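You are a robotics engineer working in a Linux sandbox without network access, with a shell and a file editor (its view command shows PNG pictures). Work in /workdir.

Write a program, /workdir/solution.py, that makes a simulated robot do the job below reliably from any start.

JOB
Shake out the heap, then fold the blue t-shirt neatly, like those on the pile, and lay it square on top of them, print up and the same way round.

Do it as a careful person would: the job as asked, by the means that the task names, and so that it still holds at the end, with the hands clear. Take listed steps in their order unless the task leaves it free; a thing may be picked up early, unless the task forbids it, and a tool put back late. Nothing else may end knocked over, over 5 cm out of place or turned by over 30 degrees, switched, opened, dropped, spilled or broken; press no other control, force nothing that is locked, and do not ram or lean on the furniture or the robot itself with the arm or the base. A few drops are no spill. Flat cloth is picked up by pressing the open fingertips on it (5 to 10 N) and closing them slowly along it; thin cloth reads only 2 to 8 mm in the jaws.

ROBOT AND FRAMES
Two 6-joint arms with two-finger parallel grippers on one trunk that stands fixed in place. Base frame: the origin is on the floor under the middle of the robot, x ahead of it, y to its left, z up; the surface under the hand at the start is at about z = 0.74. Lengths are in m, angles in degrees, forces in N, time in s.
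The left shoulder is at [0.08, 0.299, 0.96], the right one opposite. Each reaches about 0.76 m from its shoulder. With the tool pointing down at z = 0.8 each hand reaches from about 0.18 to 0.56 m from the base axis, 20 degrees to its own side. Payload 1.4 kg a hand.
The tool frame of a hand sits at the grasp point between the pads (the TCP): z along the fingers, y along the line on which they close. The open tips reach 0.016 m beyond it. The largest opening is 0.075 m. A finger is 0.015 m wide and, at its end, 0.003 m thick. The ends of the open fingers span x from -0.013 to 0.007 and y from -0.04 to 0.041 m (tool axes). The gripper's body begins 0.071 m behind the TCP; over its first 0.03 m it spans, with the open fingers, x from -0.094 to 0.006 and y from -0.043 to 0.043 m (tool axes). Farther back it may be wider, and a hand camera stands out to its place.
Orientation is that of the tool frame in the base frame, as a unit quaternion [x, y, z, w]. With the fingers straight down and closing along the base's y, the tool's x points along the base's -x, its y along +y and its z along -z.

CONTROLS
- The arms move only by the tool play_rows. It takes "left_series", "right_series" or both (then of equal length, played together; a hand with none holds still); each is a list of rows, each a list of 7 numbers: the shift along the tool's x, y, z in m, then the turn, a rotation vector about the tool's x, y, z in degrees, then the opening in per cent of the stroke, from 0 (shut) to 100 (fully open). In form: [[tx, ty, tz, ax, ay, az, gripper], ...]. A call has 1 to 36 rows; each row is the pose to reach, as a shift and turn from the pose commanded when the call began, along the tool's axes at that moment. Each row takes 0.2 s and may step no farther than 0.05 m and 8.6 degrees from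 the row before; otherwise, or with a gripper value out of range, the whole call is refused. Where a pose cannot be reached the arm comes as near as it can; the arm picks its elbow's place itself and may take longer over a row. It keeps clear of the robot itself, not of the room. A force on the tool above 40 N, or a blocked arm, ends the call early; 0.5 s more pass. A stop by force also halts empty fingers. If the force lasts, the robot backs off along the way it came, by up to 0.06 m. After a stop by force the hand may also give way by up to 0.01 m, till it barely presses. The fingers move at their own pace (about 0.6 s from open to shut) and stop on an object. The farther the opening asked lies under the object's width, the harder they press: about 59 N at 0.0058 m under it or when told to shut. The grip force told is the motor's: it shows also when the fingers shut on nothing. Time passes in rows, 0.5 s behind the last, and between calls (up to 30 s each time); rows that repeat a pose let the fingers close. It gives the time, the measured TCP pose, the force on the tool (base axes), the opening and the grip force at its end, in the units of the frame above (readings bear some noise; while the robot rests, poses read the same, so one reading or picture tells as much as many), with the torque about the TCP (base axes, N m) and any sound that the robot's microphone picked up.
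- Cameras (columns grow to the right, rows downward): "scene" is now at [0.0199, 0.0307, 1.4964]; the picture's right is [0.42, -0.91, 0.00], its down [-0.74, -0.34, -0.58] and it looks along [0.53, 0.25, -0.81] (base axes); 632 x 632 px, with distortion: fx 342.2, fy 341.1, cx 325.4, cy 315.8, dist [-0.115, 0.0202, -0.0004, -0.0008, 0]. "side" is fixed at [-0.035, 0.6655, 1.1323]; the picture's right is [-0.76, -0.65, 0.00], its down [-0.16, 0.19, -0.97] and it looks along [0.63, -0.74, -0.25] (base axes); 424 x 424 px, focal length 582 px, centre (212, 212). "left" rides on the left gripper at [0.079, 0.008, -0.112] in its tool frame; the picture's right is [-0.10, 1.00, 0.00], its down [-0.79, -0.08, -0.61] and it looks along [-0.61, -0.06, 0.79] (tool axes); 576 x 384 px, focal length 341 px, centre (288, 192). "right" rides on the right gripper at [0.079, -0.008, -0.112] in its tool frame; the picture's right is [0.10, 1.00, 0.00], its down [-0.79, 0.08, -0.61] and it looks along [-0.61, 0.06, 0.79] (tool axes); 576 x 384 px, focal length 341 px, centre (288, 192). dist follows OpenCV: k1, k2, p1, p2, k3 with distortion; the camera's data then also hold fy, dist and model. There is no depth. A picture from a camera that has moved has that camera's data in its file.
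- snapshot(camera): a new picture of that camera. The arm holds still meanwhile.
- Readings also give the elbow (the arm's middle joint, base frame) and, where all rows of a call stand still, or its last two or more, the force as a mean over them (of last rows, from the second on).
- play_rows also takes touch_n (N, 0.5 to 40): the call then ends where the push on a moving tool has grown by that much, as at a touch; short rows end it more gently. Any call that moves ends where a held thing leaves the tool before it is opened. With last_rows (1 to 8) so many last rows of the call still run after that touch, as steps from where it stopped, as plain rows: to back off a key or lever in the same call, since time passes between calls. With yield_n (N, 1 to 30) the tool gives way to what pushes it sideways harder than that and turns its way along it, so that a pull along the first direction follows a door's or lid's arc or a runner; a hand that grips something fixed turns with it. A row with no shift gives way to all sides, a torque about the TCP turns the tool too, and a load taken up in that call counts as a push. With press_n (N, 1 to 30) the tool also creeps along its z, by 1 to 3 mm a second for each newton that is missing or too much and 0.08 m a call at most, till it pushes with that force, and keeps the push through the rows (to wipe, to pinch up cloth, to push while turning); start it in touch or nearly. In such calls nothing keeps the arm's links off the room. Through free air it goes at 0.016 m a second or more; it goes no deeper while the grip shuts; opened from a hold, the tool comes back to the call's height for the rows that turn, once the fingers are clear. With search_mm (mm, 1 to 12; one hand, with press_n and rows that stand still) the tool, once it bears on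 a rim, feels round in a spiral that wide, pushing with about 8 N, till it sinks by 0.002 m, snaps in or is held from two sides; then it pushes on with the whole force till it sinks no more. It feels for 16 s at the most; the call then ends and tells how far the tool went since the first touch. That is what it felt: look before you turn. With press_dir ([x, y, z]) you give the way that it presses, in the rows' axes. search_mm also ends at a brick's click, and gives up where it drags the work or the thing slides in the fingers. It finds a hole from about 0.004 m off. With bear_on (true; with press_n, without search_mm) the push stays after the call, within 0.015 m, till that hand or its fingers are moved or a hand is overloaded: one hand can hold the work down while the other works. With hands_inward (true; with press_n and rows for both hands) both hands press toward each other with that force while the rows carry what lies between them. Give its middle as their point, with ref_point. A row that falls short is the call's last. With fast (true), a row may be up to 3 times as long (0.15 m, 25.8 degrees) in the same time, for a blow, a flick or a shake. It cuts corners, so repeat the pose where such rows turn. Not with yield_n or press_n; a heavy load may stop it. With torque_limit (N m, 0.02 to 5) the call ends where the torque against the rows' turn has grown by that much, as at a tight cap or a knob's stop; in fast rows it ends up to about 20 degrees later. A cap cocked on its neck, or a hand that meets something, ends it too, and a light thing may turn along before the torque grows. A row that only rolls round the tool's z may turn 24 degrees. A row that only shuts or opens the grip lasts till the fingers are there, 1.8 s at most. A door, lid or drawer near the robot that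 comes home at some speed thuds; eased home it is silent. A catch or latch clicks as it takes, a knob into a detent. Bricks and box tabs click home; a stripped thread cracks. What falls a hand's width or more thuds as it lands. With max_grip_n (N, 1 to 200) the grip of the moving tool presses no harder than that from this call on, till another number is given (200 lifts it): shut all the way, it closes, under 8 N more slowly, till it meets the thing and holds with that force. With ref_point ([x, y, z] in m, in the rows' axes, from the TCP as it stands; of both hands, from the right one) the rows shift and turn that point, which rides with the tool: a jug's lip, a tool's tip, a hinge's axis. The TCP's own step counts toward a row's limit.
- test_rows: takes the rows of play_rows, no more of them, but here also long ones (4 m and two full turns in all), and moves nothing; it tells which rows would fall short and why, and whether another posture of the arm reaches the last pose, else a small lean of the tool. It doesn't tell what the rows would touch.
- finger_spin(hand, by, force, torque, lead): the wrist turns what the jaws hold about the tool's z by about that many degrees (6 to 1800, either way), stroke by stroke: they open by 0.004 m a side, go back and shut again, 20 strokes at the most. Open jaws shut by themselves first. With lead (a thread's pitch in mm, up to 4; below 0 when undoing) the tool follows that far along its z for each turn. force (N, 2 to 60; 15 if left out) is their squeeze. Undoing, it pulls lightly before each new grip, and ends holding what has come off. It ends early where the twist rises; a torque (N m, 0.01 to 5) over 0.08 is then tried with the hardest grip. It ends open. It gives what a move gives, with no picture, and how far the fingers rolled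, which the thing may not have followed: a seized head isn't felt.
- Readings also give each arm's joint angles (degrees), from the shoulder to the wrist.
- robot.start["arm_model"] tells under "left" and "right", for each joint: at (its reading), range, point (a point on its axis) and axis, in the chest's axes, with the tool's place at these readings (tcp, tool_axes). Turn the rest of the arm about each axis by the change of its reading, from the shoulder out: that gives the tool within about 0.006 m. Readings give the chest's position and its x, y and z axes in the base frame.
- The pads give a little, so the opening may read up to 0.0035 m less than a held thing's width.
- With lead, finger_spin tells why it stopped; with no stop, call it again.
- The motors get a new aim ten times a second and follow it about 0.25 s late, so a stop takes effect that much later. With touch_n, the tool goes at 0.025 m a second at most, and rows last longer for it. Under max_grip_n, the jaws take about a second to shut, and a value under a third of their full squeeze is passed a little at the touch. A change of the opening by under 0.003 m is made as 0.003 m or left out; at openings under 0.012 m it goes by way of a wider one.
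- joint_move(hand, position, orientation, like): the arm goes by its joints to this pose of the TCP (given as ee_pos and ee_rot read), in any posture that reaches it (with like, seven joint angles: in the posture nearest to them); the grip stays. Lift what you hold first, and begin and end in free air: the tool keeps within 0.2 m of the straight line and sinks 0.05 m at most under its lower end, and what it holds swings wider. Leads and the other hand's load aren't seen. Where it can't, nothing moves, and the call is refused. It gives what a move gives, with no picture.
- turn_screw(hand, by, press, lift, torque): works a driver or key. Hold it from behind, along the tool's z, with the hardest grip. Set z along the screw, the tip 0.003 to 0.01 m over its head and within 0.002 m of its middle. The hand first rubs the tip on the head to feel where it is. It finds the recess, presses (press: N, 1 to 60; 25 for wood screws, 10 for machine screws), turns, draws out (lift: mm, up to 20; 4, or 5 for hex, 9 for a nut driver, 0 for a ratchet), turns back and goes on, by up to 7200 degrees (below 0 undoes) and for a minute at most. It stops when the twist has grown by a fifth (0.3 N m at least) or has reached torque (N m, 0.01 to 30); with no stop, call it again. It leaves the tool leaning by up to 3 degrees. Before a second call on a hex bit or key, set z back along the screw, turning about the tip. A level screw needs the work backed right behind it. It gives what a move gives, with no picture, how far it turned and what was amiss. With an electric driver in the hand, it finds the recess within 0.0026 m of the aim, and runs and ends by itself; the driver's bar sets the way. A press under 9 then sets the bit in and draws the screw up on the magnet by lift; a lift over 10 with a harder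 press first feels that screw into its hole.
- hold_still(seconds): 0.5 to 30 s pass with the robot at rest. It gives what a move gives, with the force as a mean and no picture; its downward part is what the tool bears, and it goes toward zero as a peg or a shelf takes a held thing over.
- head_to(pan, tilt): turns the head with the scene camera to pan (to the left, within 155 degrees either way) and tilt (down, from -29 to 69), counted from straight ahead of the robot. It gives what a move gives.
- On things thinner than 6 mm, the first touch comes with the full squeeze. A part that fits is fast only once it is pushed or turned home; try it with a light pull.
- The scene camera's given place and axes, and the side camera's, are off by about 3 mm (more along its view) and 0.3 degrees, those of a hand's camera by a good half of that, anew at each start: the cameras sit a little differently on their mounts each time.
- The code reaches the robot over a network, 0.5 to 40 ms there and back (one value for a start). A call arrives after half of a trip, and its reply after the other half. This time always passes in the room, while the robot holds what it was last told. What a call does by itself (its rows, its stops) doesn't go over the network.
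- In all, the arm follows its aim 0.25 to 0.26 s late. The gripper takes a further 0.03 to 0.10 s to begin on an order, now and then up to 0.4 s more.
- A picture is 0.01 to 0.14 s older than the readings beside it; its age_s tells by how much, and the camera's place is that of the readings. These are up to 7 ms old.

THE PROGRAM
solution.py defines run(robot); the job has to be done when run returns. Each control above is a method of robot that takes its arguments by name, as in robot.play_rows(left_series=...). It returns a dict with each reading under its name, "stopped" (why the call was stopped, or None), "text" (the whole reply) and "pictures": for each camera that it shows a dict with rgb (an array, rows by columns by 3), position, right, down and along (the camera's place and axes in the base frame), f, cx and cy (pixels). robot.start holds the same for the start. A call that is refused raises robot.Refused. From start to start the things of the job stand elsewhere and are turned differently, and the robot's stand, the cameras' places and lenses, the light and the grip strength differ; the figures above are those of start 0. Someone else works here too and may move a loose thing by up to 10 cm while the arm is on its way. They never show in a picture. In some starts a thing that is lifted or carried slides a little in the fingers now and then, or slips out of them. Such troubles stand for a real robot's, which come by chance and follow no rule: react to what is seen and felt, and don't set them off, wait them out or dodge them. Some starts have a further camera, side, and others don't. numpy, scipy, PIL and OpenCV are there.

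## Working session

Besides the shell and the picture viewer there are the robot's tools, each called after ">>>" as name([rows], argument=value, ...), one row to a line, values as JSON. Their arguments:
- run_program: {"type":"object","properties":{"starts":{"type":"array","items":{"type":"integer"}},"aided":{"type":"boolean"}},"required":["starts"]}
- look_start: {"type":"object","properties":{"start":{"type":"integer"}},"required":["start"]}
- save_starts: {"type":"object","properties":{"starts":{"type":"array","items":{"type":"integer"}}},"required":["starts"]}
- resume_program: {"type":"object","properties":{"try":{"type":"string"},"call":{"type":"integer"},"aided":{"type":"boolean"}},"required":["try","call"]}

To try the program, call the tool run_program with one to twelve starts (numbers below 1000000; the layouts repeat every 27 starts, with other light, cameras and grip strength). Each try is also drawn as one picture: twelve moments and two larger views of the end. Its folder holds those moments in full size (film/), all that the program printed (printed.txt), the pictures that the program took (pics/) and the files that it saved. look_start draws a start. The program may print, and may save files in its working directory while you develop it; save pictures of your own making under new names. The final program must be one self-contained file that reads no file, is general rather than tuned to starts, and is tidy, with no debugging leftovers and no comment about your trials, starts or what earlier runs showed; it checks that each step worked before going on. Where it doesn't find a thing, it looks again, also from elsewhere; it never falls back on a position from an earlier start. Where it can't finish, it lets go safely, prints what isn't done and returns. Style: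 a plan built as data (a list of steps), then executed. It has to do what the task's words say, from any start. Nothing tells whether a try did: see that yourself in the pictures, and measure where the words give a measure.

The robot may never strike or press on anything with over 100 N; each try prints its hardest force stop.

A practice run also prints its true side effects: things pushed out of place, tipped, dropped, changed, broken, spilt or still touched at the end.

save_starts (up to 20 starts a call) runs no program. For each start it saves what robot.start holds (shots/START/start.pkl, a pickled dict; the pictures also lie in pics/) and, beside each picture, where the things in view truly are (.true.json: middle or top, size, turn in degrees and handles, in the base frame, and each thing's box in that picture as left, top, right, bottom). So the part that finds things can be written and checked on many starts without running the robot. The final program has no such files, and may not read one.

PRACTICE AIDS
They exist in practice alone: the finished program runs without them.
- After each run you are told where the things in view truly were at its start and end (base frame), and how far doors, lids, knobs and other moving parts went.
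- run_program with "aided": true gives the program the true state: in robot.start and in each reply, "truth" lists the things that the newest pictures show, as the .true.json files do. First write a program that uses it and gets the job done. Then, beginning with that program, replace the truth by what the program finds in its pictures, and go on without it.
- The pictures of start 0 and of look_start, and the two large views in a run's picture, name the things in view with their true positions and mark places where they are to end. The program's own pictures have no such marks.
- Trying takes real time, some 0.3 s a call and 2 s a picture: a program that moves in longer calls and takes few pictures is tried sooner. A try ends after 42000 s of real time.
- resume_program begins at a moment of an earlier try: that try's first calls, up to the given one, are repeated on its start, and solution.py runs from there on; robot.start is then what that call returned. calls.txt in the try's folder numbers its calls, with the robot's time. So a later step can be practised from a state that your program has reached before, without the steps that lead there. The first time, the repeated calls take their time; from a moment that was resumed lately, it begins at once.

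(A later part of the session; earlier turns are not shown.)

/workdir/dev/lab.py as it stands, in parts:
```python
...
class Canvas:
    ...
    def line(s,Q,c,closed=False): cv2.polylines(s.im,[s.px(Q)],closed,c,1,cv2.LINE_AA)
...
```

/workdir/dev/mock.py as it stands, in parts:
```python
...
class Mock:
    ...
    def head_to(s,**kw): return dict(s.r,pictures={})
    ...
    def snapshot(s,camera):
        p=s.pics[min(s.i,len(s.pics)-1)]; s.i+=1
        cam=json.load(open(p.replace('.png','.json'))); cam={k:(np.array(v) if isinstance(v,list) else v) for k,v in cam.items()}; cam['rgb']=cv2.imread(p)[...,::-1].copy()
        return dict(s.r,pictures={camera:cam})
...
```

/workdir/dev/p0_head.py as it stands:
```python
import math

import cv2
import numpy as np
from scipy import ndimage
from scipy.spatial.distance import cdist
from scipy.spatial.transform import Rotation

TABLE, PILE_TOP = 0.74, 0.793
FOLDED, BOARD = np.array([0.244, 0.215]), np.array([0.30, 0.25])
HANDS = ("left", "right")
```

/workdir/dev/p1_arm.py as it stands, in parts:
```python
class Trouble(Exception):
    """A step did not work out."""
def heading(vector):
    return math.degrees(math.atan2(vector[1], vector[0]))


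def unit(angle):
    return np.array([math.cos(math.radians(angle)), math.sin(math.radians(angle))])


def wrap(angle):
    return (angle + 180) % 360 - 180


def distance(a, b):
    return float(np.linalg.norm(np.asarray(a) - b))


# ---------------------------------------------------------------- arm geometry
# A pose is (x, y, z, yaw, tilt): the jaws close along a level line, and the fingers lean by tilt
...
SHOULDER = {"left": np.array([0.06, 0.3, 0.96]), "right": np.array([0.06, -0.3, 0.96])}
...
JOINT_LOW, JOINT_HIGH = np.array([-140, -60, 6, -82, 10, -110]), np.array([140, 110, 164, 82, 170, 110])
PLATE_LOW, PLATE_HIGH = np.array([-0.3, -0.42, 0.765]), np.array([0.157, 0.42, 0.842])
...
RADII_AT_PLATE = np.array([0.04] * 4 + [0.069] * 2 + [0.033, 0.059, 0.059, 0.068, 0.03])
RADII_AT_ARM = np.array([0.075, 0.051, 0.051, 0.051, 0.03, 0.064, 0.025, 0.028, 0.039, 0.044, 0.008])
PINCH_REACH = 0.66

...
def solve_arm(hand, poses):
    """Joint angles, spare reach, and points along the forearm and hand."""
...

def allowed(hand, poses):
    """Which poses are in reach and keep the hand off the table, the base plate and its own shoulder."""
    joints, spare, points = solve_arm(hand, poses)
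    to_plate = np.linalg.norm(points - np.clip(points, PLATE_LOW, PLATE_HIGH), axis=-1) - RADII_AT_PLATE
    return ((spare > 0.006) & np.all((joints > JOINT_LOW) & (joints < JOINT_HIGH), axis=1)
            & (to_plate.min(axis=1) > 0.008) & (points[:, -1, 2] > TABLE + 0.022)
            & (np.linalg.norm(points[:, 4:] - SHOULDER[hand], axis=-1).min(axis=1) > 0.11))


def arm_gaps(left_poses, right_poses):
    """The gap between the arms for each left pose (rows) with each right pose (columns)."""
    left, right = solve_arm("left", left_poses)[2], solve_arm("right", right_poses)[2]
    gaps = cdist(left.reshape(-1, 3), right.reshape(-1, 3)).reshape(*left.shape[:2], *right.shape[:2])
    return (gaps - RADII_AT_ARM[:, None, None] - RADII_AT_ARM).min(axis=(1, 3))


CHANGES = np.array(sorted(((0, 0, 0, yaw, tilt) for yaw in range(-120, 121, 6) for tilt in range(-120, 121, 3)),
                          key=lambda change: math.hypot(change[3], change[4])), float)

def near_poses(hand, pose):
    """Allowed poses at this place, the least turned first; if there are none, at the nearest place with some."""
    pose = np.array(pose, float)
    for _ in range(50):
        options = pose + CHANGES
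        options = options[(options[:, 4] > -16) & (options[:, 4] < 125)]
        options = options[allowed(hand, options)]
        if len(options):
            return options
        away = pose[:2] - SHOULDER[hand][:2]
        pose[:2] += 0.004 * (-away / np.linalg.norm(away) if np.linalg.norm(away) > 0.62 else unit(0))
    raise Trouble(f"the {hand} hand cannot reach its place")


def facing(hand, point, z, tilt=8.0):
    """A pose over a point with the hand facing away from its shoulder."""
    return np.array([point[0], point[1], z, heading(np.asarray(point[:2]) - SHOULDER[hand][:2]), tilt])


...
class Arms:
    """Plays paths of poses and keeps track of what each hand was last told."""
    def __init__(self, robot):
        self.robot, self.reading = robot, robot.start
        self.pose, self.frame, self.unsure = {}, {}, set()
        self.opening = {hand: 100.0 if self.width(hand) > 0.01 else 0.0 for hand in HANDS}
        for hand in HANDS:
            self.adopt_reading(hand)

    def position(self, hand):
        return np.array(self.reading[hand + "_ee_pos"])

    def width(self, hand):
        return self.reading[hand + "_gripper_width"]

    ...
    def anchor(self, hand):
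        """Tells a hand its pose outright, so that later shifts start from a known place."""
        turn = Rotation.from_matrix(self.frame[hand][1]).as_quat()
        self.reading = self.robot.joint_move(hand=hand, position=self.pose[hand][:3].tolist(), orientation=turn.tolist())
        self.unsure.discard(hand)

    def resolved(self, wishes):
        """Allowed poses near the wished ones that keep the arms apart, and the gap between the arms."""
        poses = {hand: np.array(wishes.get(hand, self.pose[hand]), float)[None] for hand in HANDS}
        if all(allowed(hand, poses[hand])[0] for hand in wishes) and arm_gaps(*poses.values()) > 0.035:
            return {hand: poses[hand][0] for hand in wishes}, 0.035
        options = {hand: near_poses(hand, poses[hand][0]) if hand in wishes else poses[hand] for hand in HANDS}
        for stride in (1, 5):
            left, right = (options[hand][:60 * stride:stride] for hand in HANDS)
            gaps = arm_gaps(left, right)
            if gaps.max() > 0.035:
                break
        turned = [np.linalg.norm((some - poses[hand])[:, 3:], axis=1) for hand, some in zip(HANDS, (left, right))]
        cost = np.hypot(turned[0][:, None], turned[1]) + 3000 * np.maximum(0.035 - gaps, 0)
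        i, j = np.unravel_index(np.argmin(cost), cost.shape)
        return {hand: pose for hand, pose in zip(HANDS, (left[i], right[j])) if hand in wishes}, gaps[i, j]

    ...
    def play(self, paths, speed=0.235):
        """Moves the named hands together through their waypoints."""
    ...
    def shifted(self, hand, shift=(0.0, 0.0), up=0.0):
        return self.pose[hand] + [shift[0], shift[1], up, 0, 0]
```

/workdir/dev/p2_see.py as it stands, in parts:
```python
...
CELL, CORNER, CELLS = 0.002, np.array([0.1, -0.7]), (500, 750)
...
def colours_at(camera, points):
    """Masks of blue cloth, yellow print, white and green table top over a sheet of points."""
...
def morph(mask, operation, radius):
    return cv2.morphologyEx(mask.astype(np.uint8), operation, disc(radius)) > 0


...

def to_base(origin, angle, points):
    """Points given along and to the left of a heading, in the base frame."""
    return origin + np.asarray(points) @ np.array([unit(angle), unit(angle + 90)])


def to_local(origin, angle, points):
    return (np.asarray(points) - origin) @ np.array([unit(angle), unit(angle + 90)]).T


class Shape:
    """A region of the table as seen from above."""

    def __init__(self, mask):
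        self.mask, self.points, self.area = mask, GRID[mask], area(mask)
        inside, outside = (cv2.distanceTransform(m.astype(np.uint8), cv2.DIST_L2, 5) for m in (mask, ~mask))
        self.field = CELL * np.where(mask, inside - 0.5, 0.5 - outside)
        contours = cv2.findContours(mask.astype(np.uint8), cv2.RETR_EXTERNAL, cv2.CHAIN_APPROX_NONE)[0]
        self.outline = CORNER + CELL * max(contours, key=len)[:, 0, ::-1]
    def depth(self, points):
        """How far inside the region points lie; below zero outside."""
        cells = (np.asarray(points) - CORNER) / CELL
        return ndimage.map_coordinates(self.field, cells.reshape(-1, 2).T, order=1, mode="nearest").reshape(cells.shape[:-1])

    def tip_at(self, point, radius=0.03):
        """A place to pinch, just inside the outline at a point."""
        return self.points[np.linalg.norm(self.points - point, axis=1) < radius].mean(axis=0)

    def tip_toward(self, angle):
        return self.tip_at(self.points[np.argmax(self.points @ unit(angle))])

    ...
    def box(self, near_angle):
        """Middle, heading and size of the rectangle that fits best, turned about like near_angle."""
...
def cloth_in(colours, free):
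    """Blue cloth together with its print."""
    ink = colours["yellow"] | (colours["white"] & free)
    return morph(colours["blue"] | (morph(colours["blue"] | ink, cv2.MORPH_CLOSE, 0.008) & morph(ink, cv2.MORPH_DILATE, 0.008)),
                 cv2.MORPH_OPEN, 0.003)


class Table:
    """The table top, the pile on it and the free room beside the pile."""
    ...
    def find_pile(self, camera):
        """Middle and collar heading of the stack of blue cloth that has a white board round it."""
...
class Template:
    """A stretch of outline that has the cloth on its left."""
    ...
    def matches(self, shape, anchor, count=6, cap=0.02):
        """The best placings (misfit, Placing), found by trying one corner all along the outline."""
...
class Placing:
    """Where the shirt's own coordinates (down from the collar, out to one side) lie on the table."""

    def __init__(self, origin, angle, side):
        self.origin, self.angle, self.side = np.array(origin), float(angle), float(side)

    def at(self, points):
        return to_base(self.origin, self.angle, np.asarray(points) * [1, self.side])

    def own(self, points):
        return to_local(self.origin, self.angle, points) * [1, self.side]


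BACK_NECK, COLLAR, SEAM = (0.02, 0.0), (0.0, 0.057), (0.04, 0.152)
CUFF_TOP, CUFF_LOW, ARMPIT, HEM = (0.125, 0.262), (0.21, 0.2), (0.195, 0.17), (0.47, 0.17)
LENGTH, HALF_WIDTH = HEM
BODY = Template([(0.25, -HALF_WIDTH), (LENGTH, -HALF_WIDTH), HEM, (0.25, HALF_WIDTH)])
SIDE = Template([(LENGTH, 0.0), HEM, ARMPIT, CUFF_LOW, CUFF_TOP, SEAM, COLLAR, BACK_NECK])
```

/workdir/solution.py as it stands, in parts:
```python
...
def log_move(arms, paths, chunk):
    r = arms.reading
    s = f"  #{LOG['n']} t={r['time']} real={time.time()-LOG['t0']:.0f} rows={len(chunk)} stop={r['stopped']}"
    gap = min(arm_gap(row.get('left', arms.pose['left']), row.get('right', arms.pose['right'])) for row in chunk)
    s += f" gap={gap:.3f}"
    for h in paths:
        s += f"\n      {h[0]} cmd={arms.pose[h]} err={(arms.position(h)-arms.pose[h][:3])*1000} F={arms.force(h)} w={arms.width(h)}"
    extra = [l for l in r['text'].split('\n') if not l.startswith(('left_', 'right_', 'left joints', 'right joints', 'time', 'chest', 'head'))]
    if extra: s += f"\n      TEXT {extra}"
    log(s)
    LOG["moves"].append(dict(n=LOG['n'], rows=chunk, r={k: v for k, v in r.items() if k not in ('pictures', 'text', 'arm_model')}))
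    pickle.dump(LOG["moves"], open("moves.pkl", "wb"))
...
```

```bash
cd /workdir; python3 - <<'E'
s=open('dev/p1_arm.py').read()
a=s.index('def allowed(hand, poses):'); b=s.index('def arm_gaps')
s=s[:a]+s[b:]
a=s.index('def near_poses(hand, pose):'); b=s.index('def facing')
s=s[:a]+s[b:]
s=s.replace('''    def resolved(self, wishes):''','''    def allowed(self, hand, poses):
        """Which poses are in reach and keep the hand off table, pile, base plate and its own shoulder."""
        joints, spare, points = solve_arm(hand, poses)
        to_plate = np.linalg.norm(points - np.clip(points, PLATE_LOW, PLATE_HIGH), axis=-1) - RADII_AT_PLATE
        camera = points[:, -1, 2] + np.maximum(TABLE + TOUCH - poses[:, 2], 0)
        over_pile = self.pile is not None and np.all(np.abs(to_local(*self.pile, points[:, -1, :2])) < FOLDED / 2 + 0.04, axis=1)
        return ((spare > 0.006) & np.all((joints > JOINT_LOW) & (joints < JOINT_HIGH), axis=1)
                & (to_plate.min(axis=1) > 0.008) & (camera > np.where(over_pile, PILE_TOP, TABLE) + 0.038)
                & (np.linalg.norm(points[:, 4:] - SHOULDER[hand], axis=-1).min(axis=1) > 0.12))

    def near_poses(self, hand, pose):
        """Allowed poses at this place, the least turned first; if there are none, at the nearest place with some."""
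        pose = np.array(pose, float)
        for _ in range(60):
            options = pose + CHANGES
            options = options[(options[:, 4] > -16) & (options[:, 4] < 125)]
            options = options[self.allowed(hand, options)]
            if len(options):
                return options
            away = pose[:2] - SHOULDER[hand][:2]
            pose[:2] += 0.004 * (-away / np.linalg.norm(away) if np.linalg.norm(away) > 0.5 else unit(0))
        raise Trouble(f"the {hand} hand cannot reach its place")

    def resolved(self, wishes):''')
s=s.replace("all(allowed(hand,","all(self.allowed(hand,").replace("{hand: near_poses(","{hand: self.near_poses(")
s=s.replace("self.pose, self.frame, self.unsure = {}, {}, set()","self.pose, self.frame, self.unsure, self.pile = {}, {}, set(), None")
s=s.replace("PINCH_REACH = 0.66","PINCH_REACH, TOUCH = 0.66, 0.017")
t=open('dev/p2_see.py').read()
a=t.index('def to_base('); b=t.index('class Shape')
s=s.replace("# ---------------------------------------------------------------- arm geometry",t[a:b]+"# ---------------------------------------------------------------- arm geometry")
t=t[:a]+t[b:]
t=t.replace('''    ink = colours["yellow"] | (colours["white"] & free)
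''','''    large_white = morph(morph(colours["white"], cv2.MORPH_OPEN, 0.022), cv2.MORPH_DILATE, 0.02)
    ink = colours["yellow"] | (colours["white"] & free & ~large_white)
''')
t=t.replace('''SIDE = Template([(LENGTH, 0.0), HEM, ARMPIT, CUFF_LOW, CUFF_TOP, SEAM, COLLAR, BACK_NECK])''','''SIDE = Template([(LENGTH, 0.03), HEM, ARMPIT, CUFF_LOW, CUFF_TOP, SEAM, COLLAR, BACK_NECK])
OUTER_SIDE = Template([(LENGTH, 0.06), HEM, ARMPIT, CUFF_LOW, CUFF_TOP, SEAM])''')
open('dev/p1_arm.py','w').write(s); open('dev/p2_see.py','w').write(t)
E
cat > dev/p3_job.py <<'E'


# ---------------------------------------------------------------- the job

PARK = {"left": np.array([0.17, 0.55, 0.98, 60, 5]), "right": np.array([0.17, -0.55, 0.98, -60, 5])}
HALF_FOLDED, INSET = 0.106, 0.013
PULLED = {"left": (0.135, -0.19, 0.12), "right": (LENGTH - INSET, -0.15, 0.035)}


def roomiest(table, side, angles, on_table, in_reach):
    """The placing that best keeps some points on the free table top and others in a hand's reach."""
    x, y, angle = (a.ravel() for a in np.meshgrid(np.arange(0.22, 0.56, 0.008), np.arange(-0.24, 0.56, 0.008), angles))
    cos, sin = np.cos(np.radians(angle)), np.sin(np.radians(angle))

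    def placed(point):
        return np.stack([x + point[0] * cos - side * point[1] * sin, y + point[0] * sin + side * point[1] * cos], axis=-1)

    margins = [table.free.depth(placed(point)) for point in on_table]
    for hand, point, nearest, spare in in_reach:
        margins += [PINCH_REACH + spare - np.linalg.norm(placed(point) - SHOULDER[hand][:2], axis=1), placed(point)[:, 0] - nearest]
    best = int(np.argmin(np.exp(-np.array(margins).clip(-0.3) / 0.015).sum(axis=0)))
    log("  station", x[best], y[best], angle[best], np.array(margins)[:, best])  # DEV
    return Placing((x[best], y[best]), angle[best], side)


class Job:
    def __init__(self, robot):
        self.robot, self.arms = robot, Arms(robot)
        self.table = self.spreading = self.folding = self.side_grip = None
        self.let_go_at = {}

    # ------------------------------------------------------------ looking

    def picture(self, tag=""):
        reply = self.robot.snapshot(camera="scene")
        log_look(reply, tag)  # DEV
        return reply["pictures"]["scene"]

    def park(self, hands=HANDS):
        arms = self.arms
        hands = [hand for hand in hands if distance(arms.pose[hand][:3], PARK[hand][:3]) > 0.02]
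        if hands:
            arms.play({hand: [(arms.shifted(hand, up=max(0, 0.9 - arms.pose[hand][2])), None), (PARK[hand], 50)]
                       for hand in hands}, speed=0.55)
        for hand in arms.unsure & set(hands):
            arms.anchor(hand)

    def survey(self):
        """Finds table and pile, and chooses where to spread the shirt and where to fold it."""
        self.park()
        for pan, tilt in ((3, 55), (-15, 52), (15, 50), (0, 45)):
            self.robot.head_to(pan=pan, tilt=tilt)
            try:
                return self.lay_out(Table(self.picture("survey")))
            except Trouble as trouble:
                missing = trouble
        raise missing

    def lay_out(self, table):
        self.table, self.arms.pile = table, table.pile
        self.spreading = roomiest(
            table, -1, np.arange(70, 135, 3.0),
            [(0, -0.01), (0.54, -0.01), (-0.02, 0.2), (0.57, 0.2), (0.06, 0.37), (0.47, 0.37), (0.6, 0.14)],
            [("right", (0, 0), 0.25, 0), ("left", (0.54, 0), 0.25, 0), ("left", (0.14, 0.33), 0, 0),
             ("left", (0.42, 0.33), 0, 0), ("right", (0.1, 0.14), 0, 0), ("right", (0.09, 0.33), 0, 0.05)])
        self.folding = roomiest(
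            table, 1, np.arange(-110, -55, 2.0),
            [COLLAR, (0.02, -HALF_FOLDED), (LENGTH, -HALF_FOLDED), HEM, CUFF_TOP, CUFF_LOW],
            [("left", (0.135, 0.25), 0, 0), ("right", (0.46, 0.16), 0, 0), ("left", (0.46, 0.095), 0, 0),
             ("right", (0.03, -0.095), 0.25, 0.01), ("left", PULLED["left"], 0.18, 0), ("right", PULLED["right"], 0.215, 0)])
        log("  pile", table.pile)  # DEV

    def clear_view(self, tag=""):
        """Takes the hands out of the way and looks for the shirt, and whether the pile is where it was."""
        self.park()
        camera = self.picture(tag)
        try:
            if distance(self.table.find_pile(camera)[0], self.table.pile[0]) > 0.015:
                self.lay_out(Table(camera))
        except Trouble:
            pass
        try:
            return self.table.shirt(camera)
        except Trouble:
            self.survey()
            return self.table.shirt(self.picture(tag))

    # ------------------------------------------------------------ holding cloth

    def grips(self, points, yaws=None):
        """Poses in which the hands can pinch at these points, or None."""
        wishes = {hand: facing(hand, point, TABLE + 0.005) for hand, point in points.items()}
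        for hand, wish in wishes.items():
            wish[2] -= 0.05 * max(0.0, distance(wish[:2], SHOULDER[hand][:2]) - 0.4)
            wish[3] = wish[3] if yaws is None else yaws[hand]
        poses, gap = self.arms.resolved(wishes)
        log("  grips", points, poses, round(gap, 3))  # DEV
        return poses if gap > 0.015 and all(distance(poses[hand][:2], points[hand]) < 0.02 for hand in poses) else None

    def pinch(self, points, yaws=None):
        """Presses the open fingertips on the cloth and closes them along it."""
        poses = self.grips(points, yaws)
        if poses is None:
            raise Trouble("the cloth is out of reach")

        def at(hand, z):
            return np.array([*poses[hand][:2], z, *poses[hand][3:]])

        self.arms.play({hand: [(at(hand, 0.87), 50)] for hand in poses}, speed=0.5)
        self.arms.play({hand: [(at(hand, z), None) for z in (0.825, 0.785, 0.765, 0.752, poses[hand][2])]
                        + [(None, None), (None, 0)] for hand in poses})
        self.check_hold(poses)

    def check_hold(self, hands):
        for hand in hands:
            if self.arms.width(hand) < 0.0007:
                raise Trouble(f"the {hand} hand holds no cloth")

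    def release(self, hands, press=0.0):
        """Opens the fingers, smoothing the pinched cloth out if they press on it, and lifts them."""
        arms = self.arms
        self.let_go_at = {hand: arms.position(hand)[:2] for hand in hands}
        arms.play({hand: [(arms.shifted(hand, up=-press), None), (None, 50), (arms.shifted(hand, up=0.02), None),
                          (arms.shifted(hand, up=0.06), None)] for hand in hands})

    def lay_line(self):
        """Shakes the shirt out from the left hand and lays it down at full length."""
        def over(point, z, tilt):
            return facing("left", self.spreading.at(point), z, tilt)

        arms, top = self.arms, over((0.16, 0.15), 1.36, 80)
        arms.play({"left": [(arms.shifted("left", up=0.14), None), (top, None)]}, speed=0.5)
        arms.play({"left": [(top - [0, 0, 0.1, 0, 0], None), (top, None)] * 2 + [(None, None)]}, speed=0.7)
        self.check_hold(["left"])
        arms.play({"left": [(over((0.03, 0.14), 1.33, 80), None), (over((0.59, 0.14), 0.785, 15), None)]}, speed=0.3)

    def stretch(self, place, longest):
        """Lifts the shirt to the poses place(span), widens the span till it is taut, and shakes it."""
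        arms = self.arms
        span = min(longest, distance(*(arms.position(hand) for hand in HANDS)) - 0.01)
        arms.play({hand: [(arms.shifted(hand, up=0.1), None), (place(span)[hand], None)] for hand in HANDS}, speed=0.4)
        for _ in range(4):
            self.check_hold(HANDS)
            ends, drops = [arms.position(hand) for hand in HANDS], np.arange(-0.05, 0.25, 0.003)
            colours = colours_at(self.picture("held"), (np.mean(ends, axis=0) - drops[:, None] * [0, 0, 1])[None])
            sag = drops[np.argmax(colours["blue"][0] | colours["yellow"][0])]
            slack = math.hypot(distance(*ends), 2 * max(sag, 0)) - distance(*ends)
            log("  span %.3f measured %.3f sag %.3f" % (span, distance(*ends), sag))  # DEV
            if sag < 0.022 or span >= longest:
                break
            span = min(longest, span + float(np.clip(slack, 0.01, 0.12)))
            arms.play({hand: [(place(span)[hand], None)] for hand in HANDS})
            if slack < 0.02:
                break
        arms.play({hand: [(arms.shifted(hand, up=-0.08), None), (arms.pose[hand], None)] * 2 + [(None, None)]
                   for hand in HANDS}, speed=0.7)
        return span

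    # ------------------------------------------------------------ steps

    def shake_out(self):
        """Lifts the heap by its near edge, shakes it and lays it down in a line."""
        shirt = self.clear_view("heap")
        self.pinch({"left": shirt.tip_toward(heading(SHOULDER["left"][:2] / 2 - shirt.points.mean(axis=0)))})
        self.lay_line()
        self.release(["left"])

    def spread(self):
        """Lays the shirt out between two hands till a sleeve and the hem corner of its side can be taken."""
        for _ in range(ROUNDS):
            shirt = self.clear_view("laid")
            self.side_grip = next((points for points in self.side_grips(shirt) if self.grips(points)), None)
            if self.side_grip:
                return
            self.pinch({"left": next((point for point in self.first_grips(shirt) if self.grips({"left": point})),
                                     shirt.tip_toward(180))})
            self.lay_line()
            self.pinch({"right": self.table.shirt(self.picture("line")).tip_toward(self.spreading.angle + 180)})
            self.lay_across()
        raise Trouble("the shirt does not open")

    def first_grips(self, shirt):
        """Where the left hand might take the shirt: by a sleeve if one shows, else by an end."""
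        sleeves = shirt.sleeves(self.let_go_at.values())
        log("  sleeves", sleeves[:3])  # DEV
        if len(self.let_go_at) == 2:
            yield from (shirt.tip_at(corner) for score, corner in sleeves if score > 0.9)
            yield shirt.tip_toward(self.spreading.angle - 90)
        yield shirt.tip_toward(self.spreading.angle + 180)

    def side_grips(self, shirt):
        """Pairs of a sleeve for the left hand and the hem corner of the same side for the right."""
        if shirt.area > 0.115:
            misfit, placing = SIDE.matches(shirt, 1)[0]
            log("  area %.3f side misfit %.4f" % (shirt.area, misfit))  # DEV
            if misfit < 0.0055:
                yield {"left": self.corner(shirt, placing, CUFF_TOP), "right": self.corner(shirt, placing, HEM)}
        if len(self.let_go_at) < 2:
            return
        near_right = shirt.tip_at(min(shirt.outline, key=lambda point: distance(
            point, self.let_go_at["right"] + 0.1 * unit(self.spreading.angle + 205))))
        if shirt.area > 0.115:
            misfit, placing = BODY.matches(shirt, 2)[0]
            log("  body misfit %.4f angle %.0f" % (misfit, placing.angle))  # DEV
            if misfit < 0.005 and abs(wrap(placing.angle + 90 - self.spreading.angle)) < 30:
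                hem = min((self.corner(shirt, placing, (LENGTH, v)) for v in (HALF_WIDTH, -HALF_WIDTH)),
                          key=lambda point: distance(point, near_right))
                yield {"left": near_right, "right": hem}
        for score, corner in shirt.sleeves(self.let_go_at.values()):
            to_left, to_right = (distance(corner, self.let_go_at[hand]) for hand in HANDS)
            log("  corner", corner, "score %.2f to left %.3f to right %.3f" % (score, to_left, to_right))  # DEV
            if score > 0.9 and 0.26 < to_right < 0.42 and to_left > max(0.41, 1.25 * to_right):
                yield {"left": shirt.tip_at(corner), "right": near_right}

    @staticmethod
    def corner(shirt, placing, point):
        """Where to pinch the corner of the shirt that a placing expects at one of its points."""
        outward = np.subtract(point, (0.3, 0.0) if point[0] > 0.3 else (0.15, 0.1))
        beyond = placing.at(point + 0.06 * outward / np.linalg.norm(outward))
        return shirt.tip_at(shirt.outline[np.argmin(np.linalg.norm(shirt.outline - beyond, axis=1))])

    def lay_across(self):
        """Stretches what both hands hold and draws it over the table toward the robot."""
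        def place(span, out=0.22, z=1.22, tilt=70):
            start = max(0.0, (0.5 - span) / 2)
            return {hand: facing(hand, self.spreading.at((along, out)), z, tilt)
                    for hand, along in zip(HANDS, (start + span, start))}

        span = self.stretch(place, 0.57)
        stages = [place(span, 0.43, 1.2, 80), place(span, 0.07, 0.82, 20), place(span, 0.0, 0.768, 8)]
        self.arms.play({hand: [(stage[hand], None) for stage in stages] for hand in HANDS}, speed=0.27)
        self.release(HANDS)

    def draw_by_side(self):
        """Lifts the shirt by one side and draws it flat to the folding place; tells how it lies there."""
        self.pinch(self.side_grip)

        def place(span, out=0.1, z=1.23, tilt=70):
            along = math.sqrt(max(span**2 - 0.085**2, 0.01))
            return {"left": facing("left", self.folding.at((LENGTH - INSET - along, out)), z + 0.085, tilt),
                    "right": facing("right", self.folding.at((LENGTH - INSET, out)), z, tilt)}

        span = self.stretch(place, 0.39) - 0.012
        stages = [place(span, 0.3, 1.19, 85), place(span, -0.09, 0.82, 15), place(span, PULLED["right"][1], TABLE + TOUCH + PULLED["right"][2], 0)]
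        stages[-1]["left"][:2] += self.folding.at((0, PULLED["left"][1] - PULLED["right"][1])) - self.folding.origin
        self.arms.play({hand: [(stage[hand], None) for stage in stages] for hand in HANDS}, speed=0.27)
        self.check_hold(HANDS)
        shirt = self.table.shirt(self.picture("drawn"))
        misfit, placing = OUTER_SIDE.matches(shirt, 1)[0]
        face_up = (len(shirt.sun) + len(shirt.letters)) * CELL**2 > 0.0008
        log("  drawn misfit %.4f" % misfit, placing.origin, placing.angle, placing.side, "area", shirt.area, "ink", len(shirt.sun), len(shirt.letters))  # DEV
        flat = misfit < 0.007 and placing.side > 0 and abs(wrap(placing.angle - self.folding.angle)) < 25
        return (placing if flat else None), face_up

    def fold_first_side(self):
        """Lays the shirt on its face and folds the near side in."""
        arms = self.arms
        for _ in range(3):
            placing, face_up = self.draw_by_side()
            if placing and not face_up:
                break
            arms.play({hand: [(facing(hand, self.folding.at((self.folding.own(arms.pose[hand][:2])[0], -0.1)), 0.768), None)]
                       for hand in HANDS})
            self.release(HANDS)
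            self.let_go_at = {}
            if not placing:
                raise Trouble("the shirt does not lie flat")
            shirt = self.clear_view("face up")
            placing = SIDE.matches(shirt, 1)[0][1]
            self.side_grip = {"left": self.corner(shirt, placing, CUFF_TOP), "right": self.corner(shirt, placing, HEM)}
        else:
            raise Trouble("the shirt does not come to lie on its face")
        paths = {}
        for hand, edge in zip(HANDS, (CUFF_TOP[1], HALF_WIDTH)):
            flap, along = edge - INSET - HALF_FOLDED, placing.own(arms.pose[hand][:2])[0]
            paths[hand] = [(np.array([*placing.at((along, -HALF_FOLDED + flap * out)), TABLE + TOUCH + 0.006 + flap * up,
                                      *arms.pose[hand][3:]]), None) for out, up in ((-0.1, 0.6), (0.5, 0.4), (0.85, 0.15), (1, 0))]
        arms.play(paths, speed=0.18)
        self.picture("first fold held")  # DEV
        self.release(HANDS, press=0.008)

    def fold_over(self, points, crease, angle, layers):
        """Carries pinched points over a crease to their mirror places, lets go and smooths them."""
        arms, paths = self.arms, {}
        for hand, point in points.items():
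            along, out = to_local(crease, angle, point)
            paths[hand] = [(np.array([*to_base(crease, angle, (along, out * math.cos(turn))),
                                      TABLE + TOUCH + layers + 0.75 * abs(out) * math.sin(turn), arms.pose[hand][3], 8]), None)
                           for turn in np.radians([20, 45, 70, 95, 120, 145, 165, 180])]
        arms.play(paths, speed=0.2)
        self.picture("fold held")  # DEV
        self.check_hold(HANDS)
        self.release(HANDS, press=0.008)

    def fold_second_side(self):
        """Folds the far side in, so that a strip as wide as the pile is left."""
        shirt = self.clear_view("one side")
        misfit, placing = SIDE.matches(shirt, 1)[0]
        own = placing.own(shirt.outline)
        near = own[(own[:, 1] < 0) & (own[:, 0] > 0.06) & (own[:, 0] < LENGTH - 0.04)]
        if misfit > 0.008 or len(near) < 50:
            raise Trouble("the far side does not lie flat")
        slope, offset = np.polyfit(*near.T, 1)
        log("  one side misfit %.4f near edge at collar %.3f hem %.3f" % (misfit, offset, offset + slope * LENGTH), placing.origin, placing.angle)  # DEV
        points = {"left": self.corner(shirt, placing, CUFF_TOP), "right": self.corner(shirt, placing, HEM)}
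        self.pinch(points)
        self.fold_over(points, placing.at((0, offset + 2 * HALF_FOLDED)), placing.angle + math.degrees(slope), 0.008)

    def fold_hem(self):
        """Folds the hem up to the collar."""
        shirt = self.clear_view("strip")
        middle, angle, size = shirt.box(self.folding.angle)
        log("  strip", middle, angle, size)  # DEV
        points = {hand: to_base(middle, angle, (size[0] / 2 - INSET, side * (size[1] / 2 - INSET)))
                  for hand, side in zip(HANDS, (1, -1))}
        self.pinch(points, {"left": angle + HEM_YAW[0], "right": angle + HEM_YAW[1]})
        self.fold_over(points, middle, angle + 90, 0.014)

    def lay_on_pile(self):
        """Lifts the folded shirt by its fold, turns its face up and draws it onto the pile."""
        arms, shirt = self.arms, self.clear_view("packet")
        middle, angle, size = shirt.box(self.folding.angle)
        log("  packet", middle, angle, size)  # DEV
        pile, collar = self.table.pile
        half = size[1] / 2 - INSET
        fold, end = to_base(middle, angle, (size[0] / 2 - INSET, 0)), to_base(pile, collar, (INSET - size[0] / 2, 0))
        turn = wrap(collar - angle)

        def pair(centre, towards):
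            return {hand: to_base(centre, towards, (0, side * half)) for hand, side in zip(HANDS, (1, -1))}

        self.pinch(pair(fold, angle), {hand: facing(hand, point, 0)[3] + 20 - turn for hand, point in pair(end, collar).items()})
        first_yaw = {hand: arms.pose[hand][3] for hand in HANDS}

        def stage(centre, share, z, tilt):
            return {hand: np.array([*point, z, first_yaw[hand] + share * turn, tilt])
                    for hand, point in pair(centre, angle + share * turn).items()}

        lifted, beyond = fold - 0.1 * unit(angle), end + (size[0] + 0.005) * unit(collar)
        high = PILE_TOP + size[0] + 0.04
        stages = [stage(lifted, 0, high, 20)]
        stages += [stage(lifted + share * (beyond - lifted), share, high, 20 + 50 * share) for share in np.linspace(0.2, 1, 5)]
        arms.play({hand: [(each[hand], None) for each in stages] + [(None, None)] * 2 for hand in HANDS})
        self.check_hold(HANDS)
        self.picture("hanging")  # DEV
        if "side" in self.robot.start["pictures"]: log_look(self.robot.snapshot(camera="side"), "hanging")  # DEV
        stages = [stage(beyond, 1, high - 0.04, 70), stage(end + 0.04 * unit(collar), 1, PILE_TOP + 0.06, 20), stage(end, 1, PILE_TOP + TOUCH + 0.014, 8)]
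        arms.play({hand: [(each[hand], None) for each in stages] for hand in HANDS}, speed=0.15)
        self.picture("placed held")  # DEV
        self.release(HANDS, press=0.008)
        self.park()
        self.picture("final")  # DEV
        if "side" in self.robot.start["pictures"]: log_look(self.robot.snapshot(camera="side"), "final")  # DEV

    def let_go(self):
        """Lowers whatever is held onto the table, opens the hands and takes them clear."""
        arms = self.arms
        holding = [hand for hand in HANDS if arms.opening[hand] < 10]
        high = [hand for hand in holding if arms.pose[hand][2] > 0.83]
        if high and self.spreading:
            arms.play({hand: [(facing(hand, self.spreading.at((0.45 if hand == "left" else 0.1, 0.1)), 0.8), None)] for hand in high})
        if holding:
            self.release(holding)
        self.let_go_at = {}
        self.park()


# Each step: what it does, how, and which step to go back to if it fails.
PLAN = [
    ("find the table and the pile", Job.survey, 0),
    ("shake out the heap", Job.shake_out, 1),
    ("spread the shirt", Job.spread, 2),
    ("lay it on its face and fold one side in", Job.fold_first_side, 2),
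    ("fold the other side in", Job.fold_second_side, 2),
    ("fold the hem up to the collar", Job.fold_hem, 2),
    ("lay it on the pile", Job.lay_on_pile, 2),
]
ROUNDS, SETBACKS = 6, 6
HEM_YAW = [0, 90]


def run(robot):
    robot = Counting(robot)  # DEV
    job, step, setbacks = Job(robot), 0, 0
    HEM_YAW[:] = [[0, 150], [60, 110]][int(robot.start["pictures"]["scene"]["f"] * 10) % 2]  # DEV
    while step < len(PLAN):
        name, action, back_to = PLAN[step]
        log("STEP", name, "t", job.arms.reading["time"])  # DEV
        try:
            action(job)
            step += 1
        except (Trouble, robot.Refused) as trouble:
            log("TROUBLE", trouble)  # DEV
            job.let_go()
            setbacks += 1
            if setbacks > SETBACKS or step > 3:
                print(f"Not done: {name} ({trouble}).")
                return
            step = back_to
E
cat > dev/d_log.py <<'E'
import time, pickle, json, traceback
np.set_printoptions(precision=3, suppress=True, linewidth=200, legacy="1.25")
LOG = {"t0": time.time(), "n": 0, "moves": [], "looks": [], "time": 0, "limit": 200, "step": ""}
def log(*a):
    if a[0] == "STEP": LOG["step"] = a[1]
    with open("log.txt", "a") as f: print(*a, file=f)
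class TimeUp(Exception): pass
class Counting:
    def __init__(s, r): s._r = r; s.start = r.start; s.Refused = r.Refused
    def __getattr__(s, name):
        def f(**kw):
            early = LOG["step"].startswith(("shake", "spread", "lay it on its face"))
            if early and LOG["time"] > LOG["limit"] and name == "snapshot": raise TimeUp()
            o = getattr(s._r, name)(**kw); LOG["n"] += 1; LOG["last"] = o; LOG["time"] = o.get("time", LOG["time"])
            if name == "joint_move": log("  #%d joint_move" % LOG["n"], o["time"])
            return o
        return f
def log_move(arms, paths, chunk):
    r = arms.reading
    s = f"  #{LOG['n']} t={r['time']} real={time.time()-LOG['t0']:.0f} rows={len(chunk)}" + (f" STOP={r['stopped']}" if r['stopped'] else "")
    gap = min(arm_gaps(row.get('left', arms.pose['left'])[None, :5], row.get('right', arms.pose['right'])[None, :5])[0, 0] for row in chunk)
    if gap < 0.06: s += f" gap={gap:.3f}"
    for h in paths:
        s += f"\n      {h[0]} {arms.pose[h][:3]} y{arms.pose[h][3]:.0f} t{arms.pose[h][4]:.0f} err={((arms.position(h)-arms.pose[h][:3])*1000).round().astype(int)} F={np.round(r[h+'_wrist_force']).astype(int)} w={arms.width(h)*1000:.1f}"
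    extra = [l for l in r['text'].split('\n') if not l.startswith(('left_', 'right_', 'time', 'chest', 'head'))]
    if extra: s += f"\n      TEXT {extra}"
    log(s)
    LOG["moves"].append(dict(n=LOG['n'], rows=chunk, r={k: v for k, v in r.items() if k not in ('pictures', 'arm_model')}))
    pickle.dump(LOG["moves"], open("moves.pkl", "wb"))
def log_look(reply, tag=""):
    t = [t for t in reply.get("truth", []) if t["name"] == "blue t-shirt"]
    log(f"  #{LOG['n']} LOOK {tag}", *([{k: v for k, v in t[0].items() if k not in ("name", "corners")}] if t else []))
    LOG["looks"].append(dict(n=LOG['n'], tag=tag, truth=reply.get("truth"), r={k: v for k, v in reply.items() if k not in ('pictures', 'text', 'arm_model', 'truth')}))
    pickle.dump(LOG["looks"], open("looks.pkl", "wb"))


E
cat > dev/d_tail.py <<'E'


_run = run
def run(robot):
    try: _run(robot)
    except TimeUp: log("TIME UP")
    except Exception: log(traceback.format_exc()); print("CRASH")
    log("END", LOG["time"])
E
cat > dev/build.sh <<'E'
cd /workdir; cat dev/p0_head.py dev/d_log.py dev/p1_arm.py dev/p2_see.py dev/p3_job.py dev/d_tail.py > solution.py
E
sh dev/build.sh; wc -l solution.py
```

```text
935 solution.py
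```

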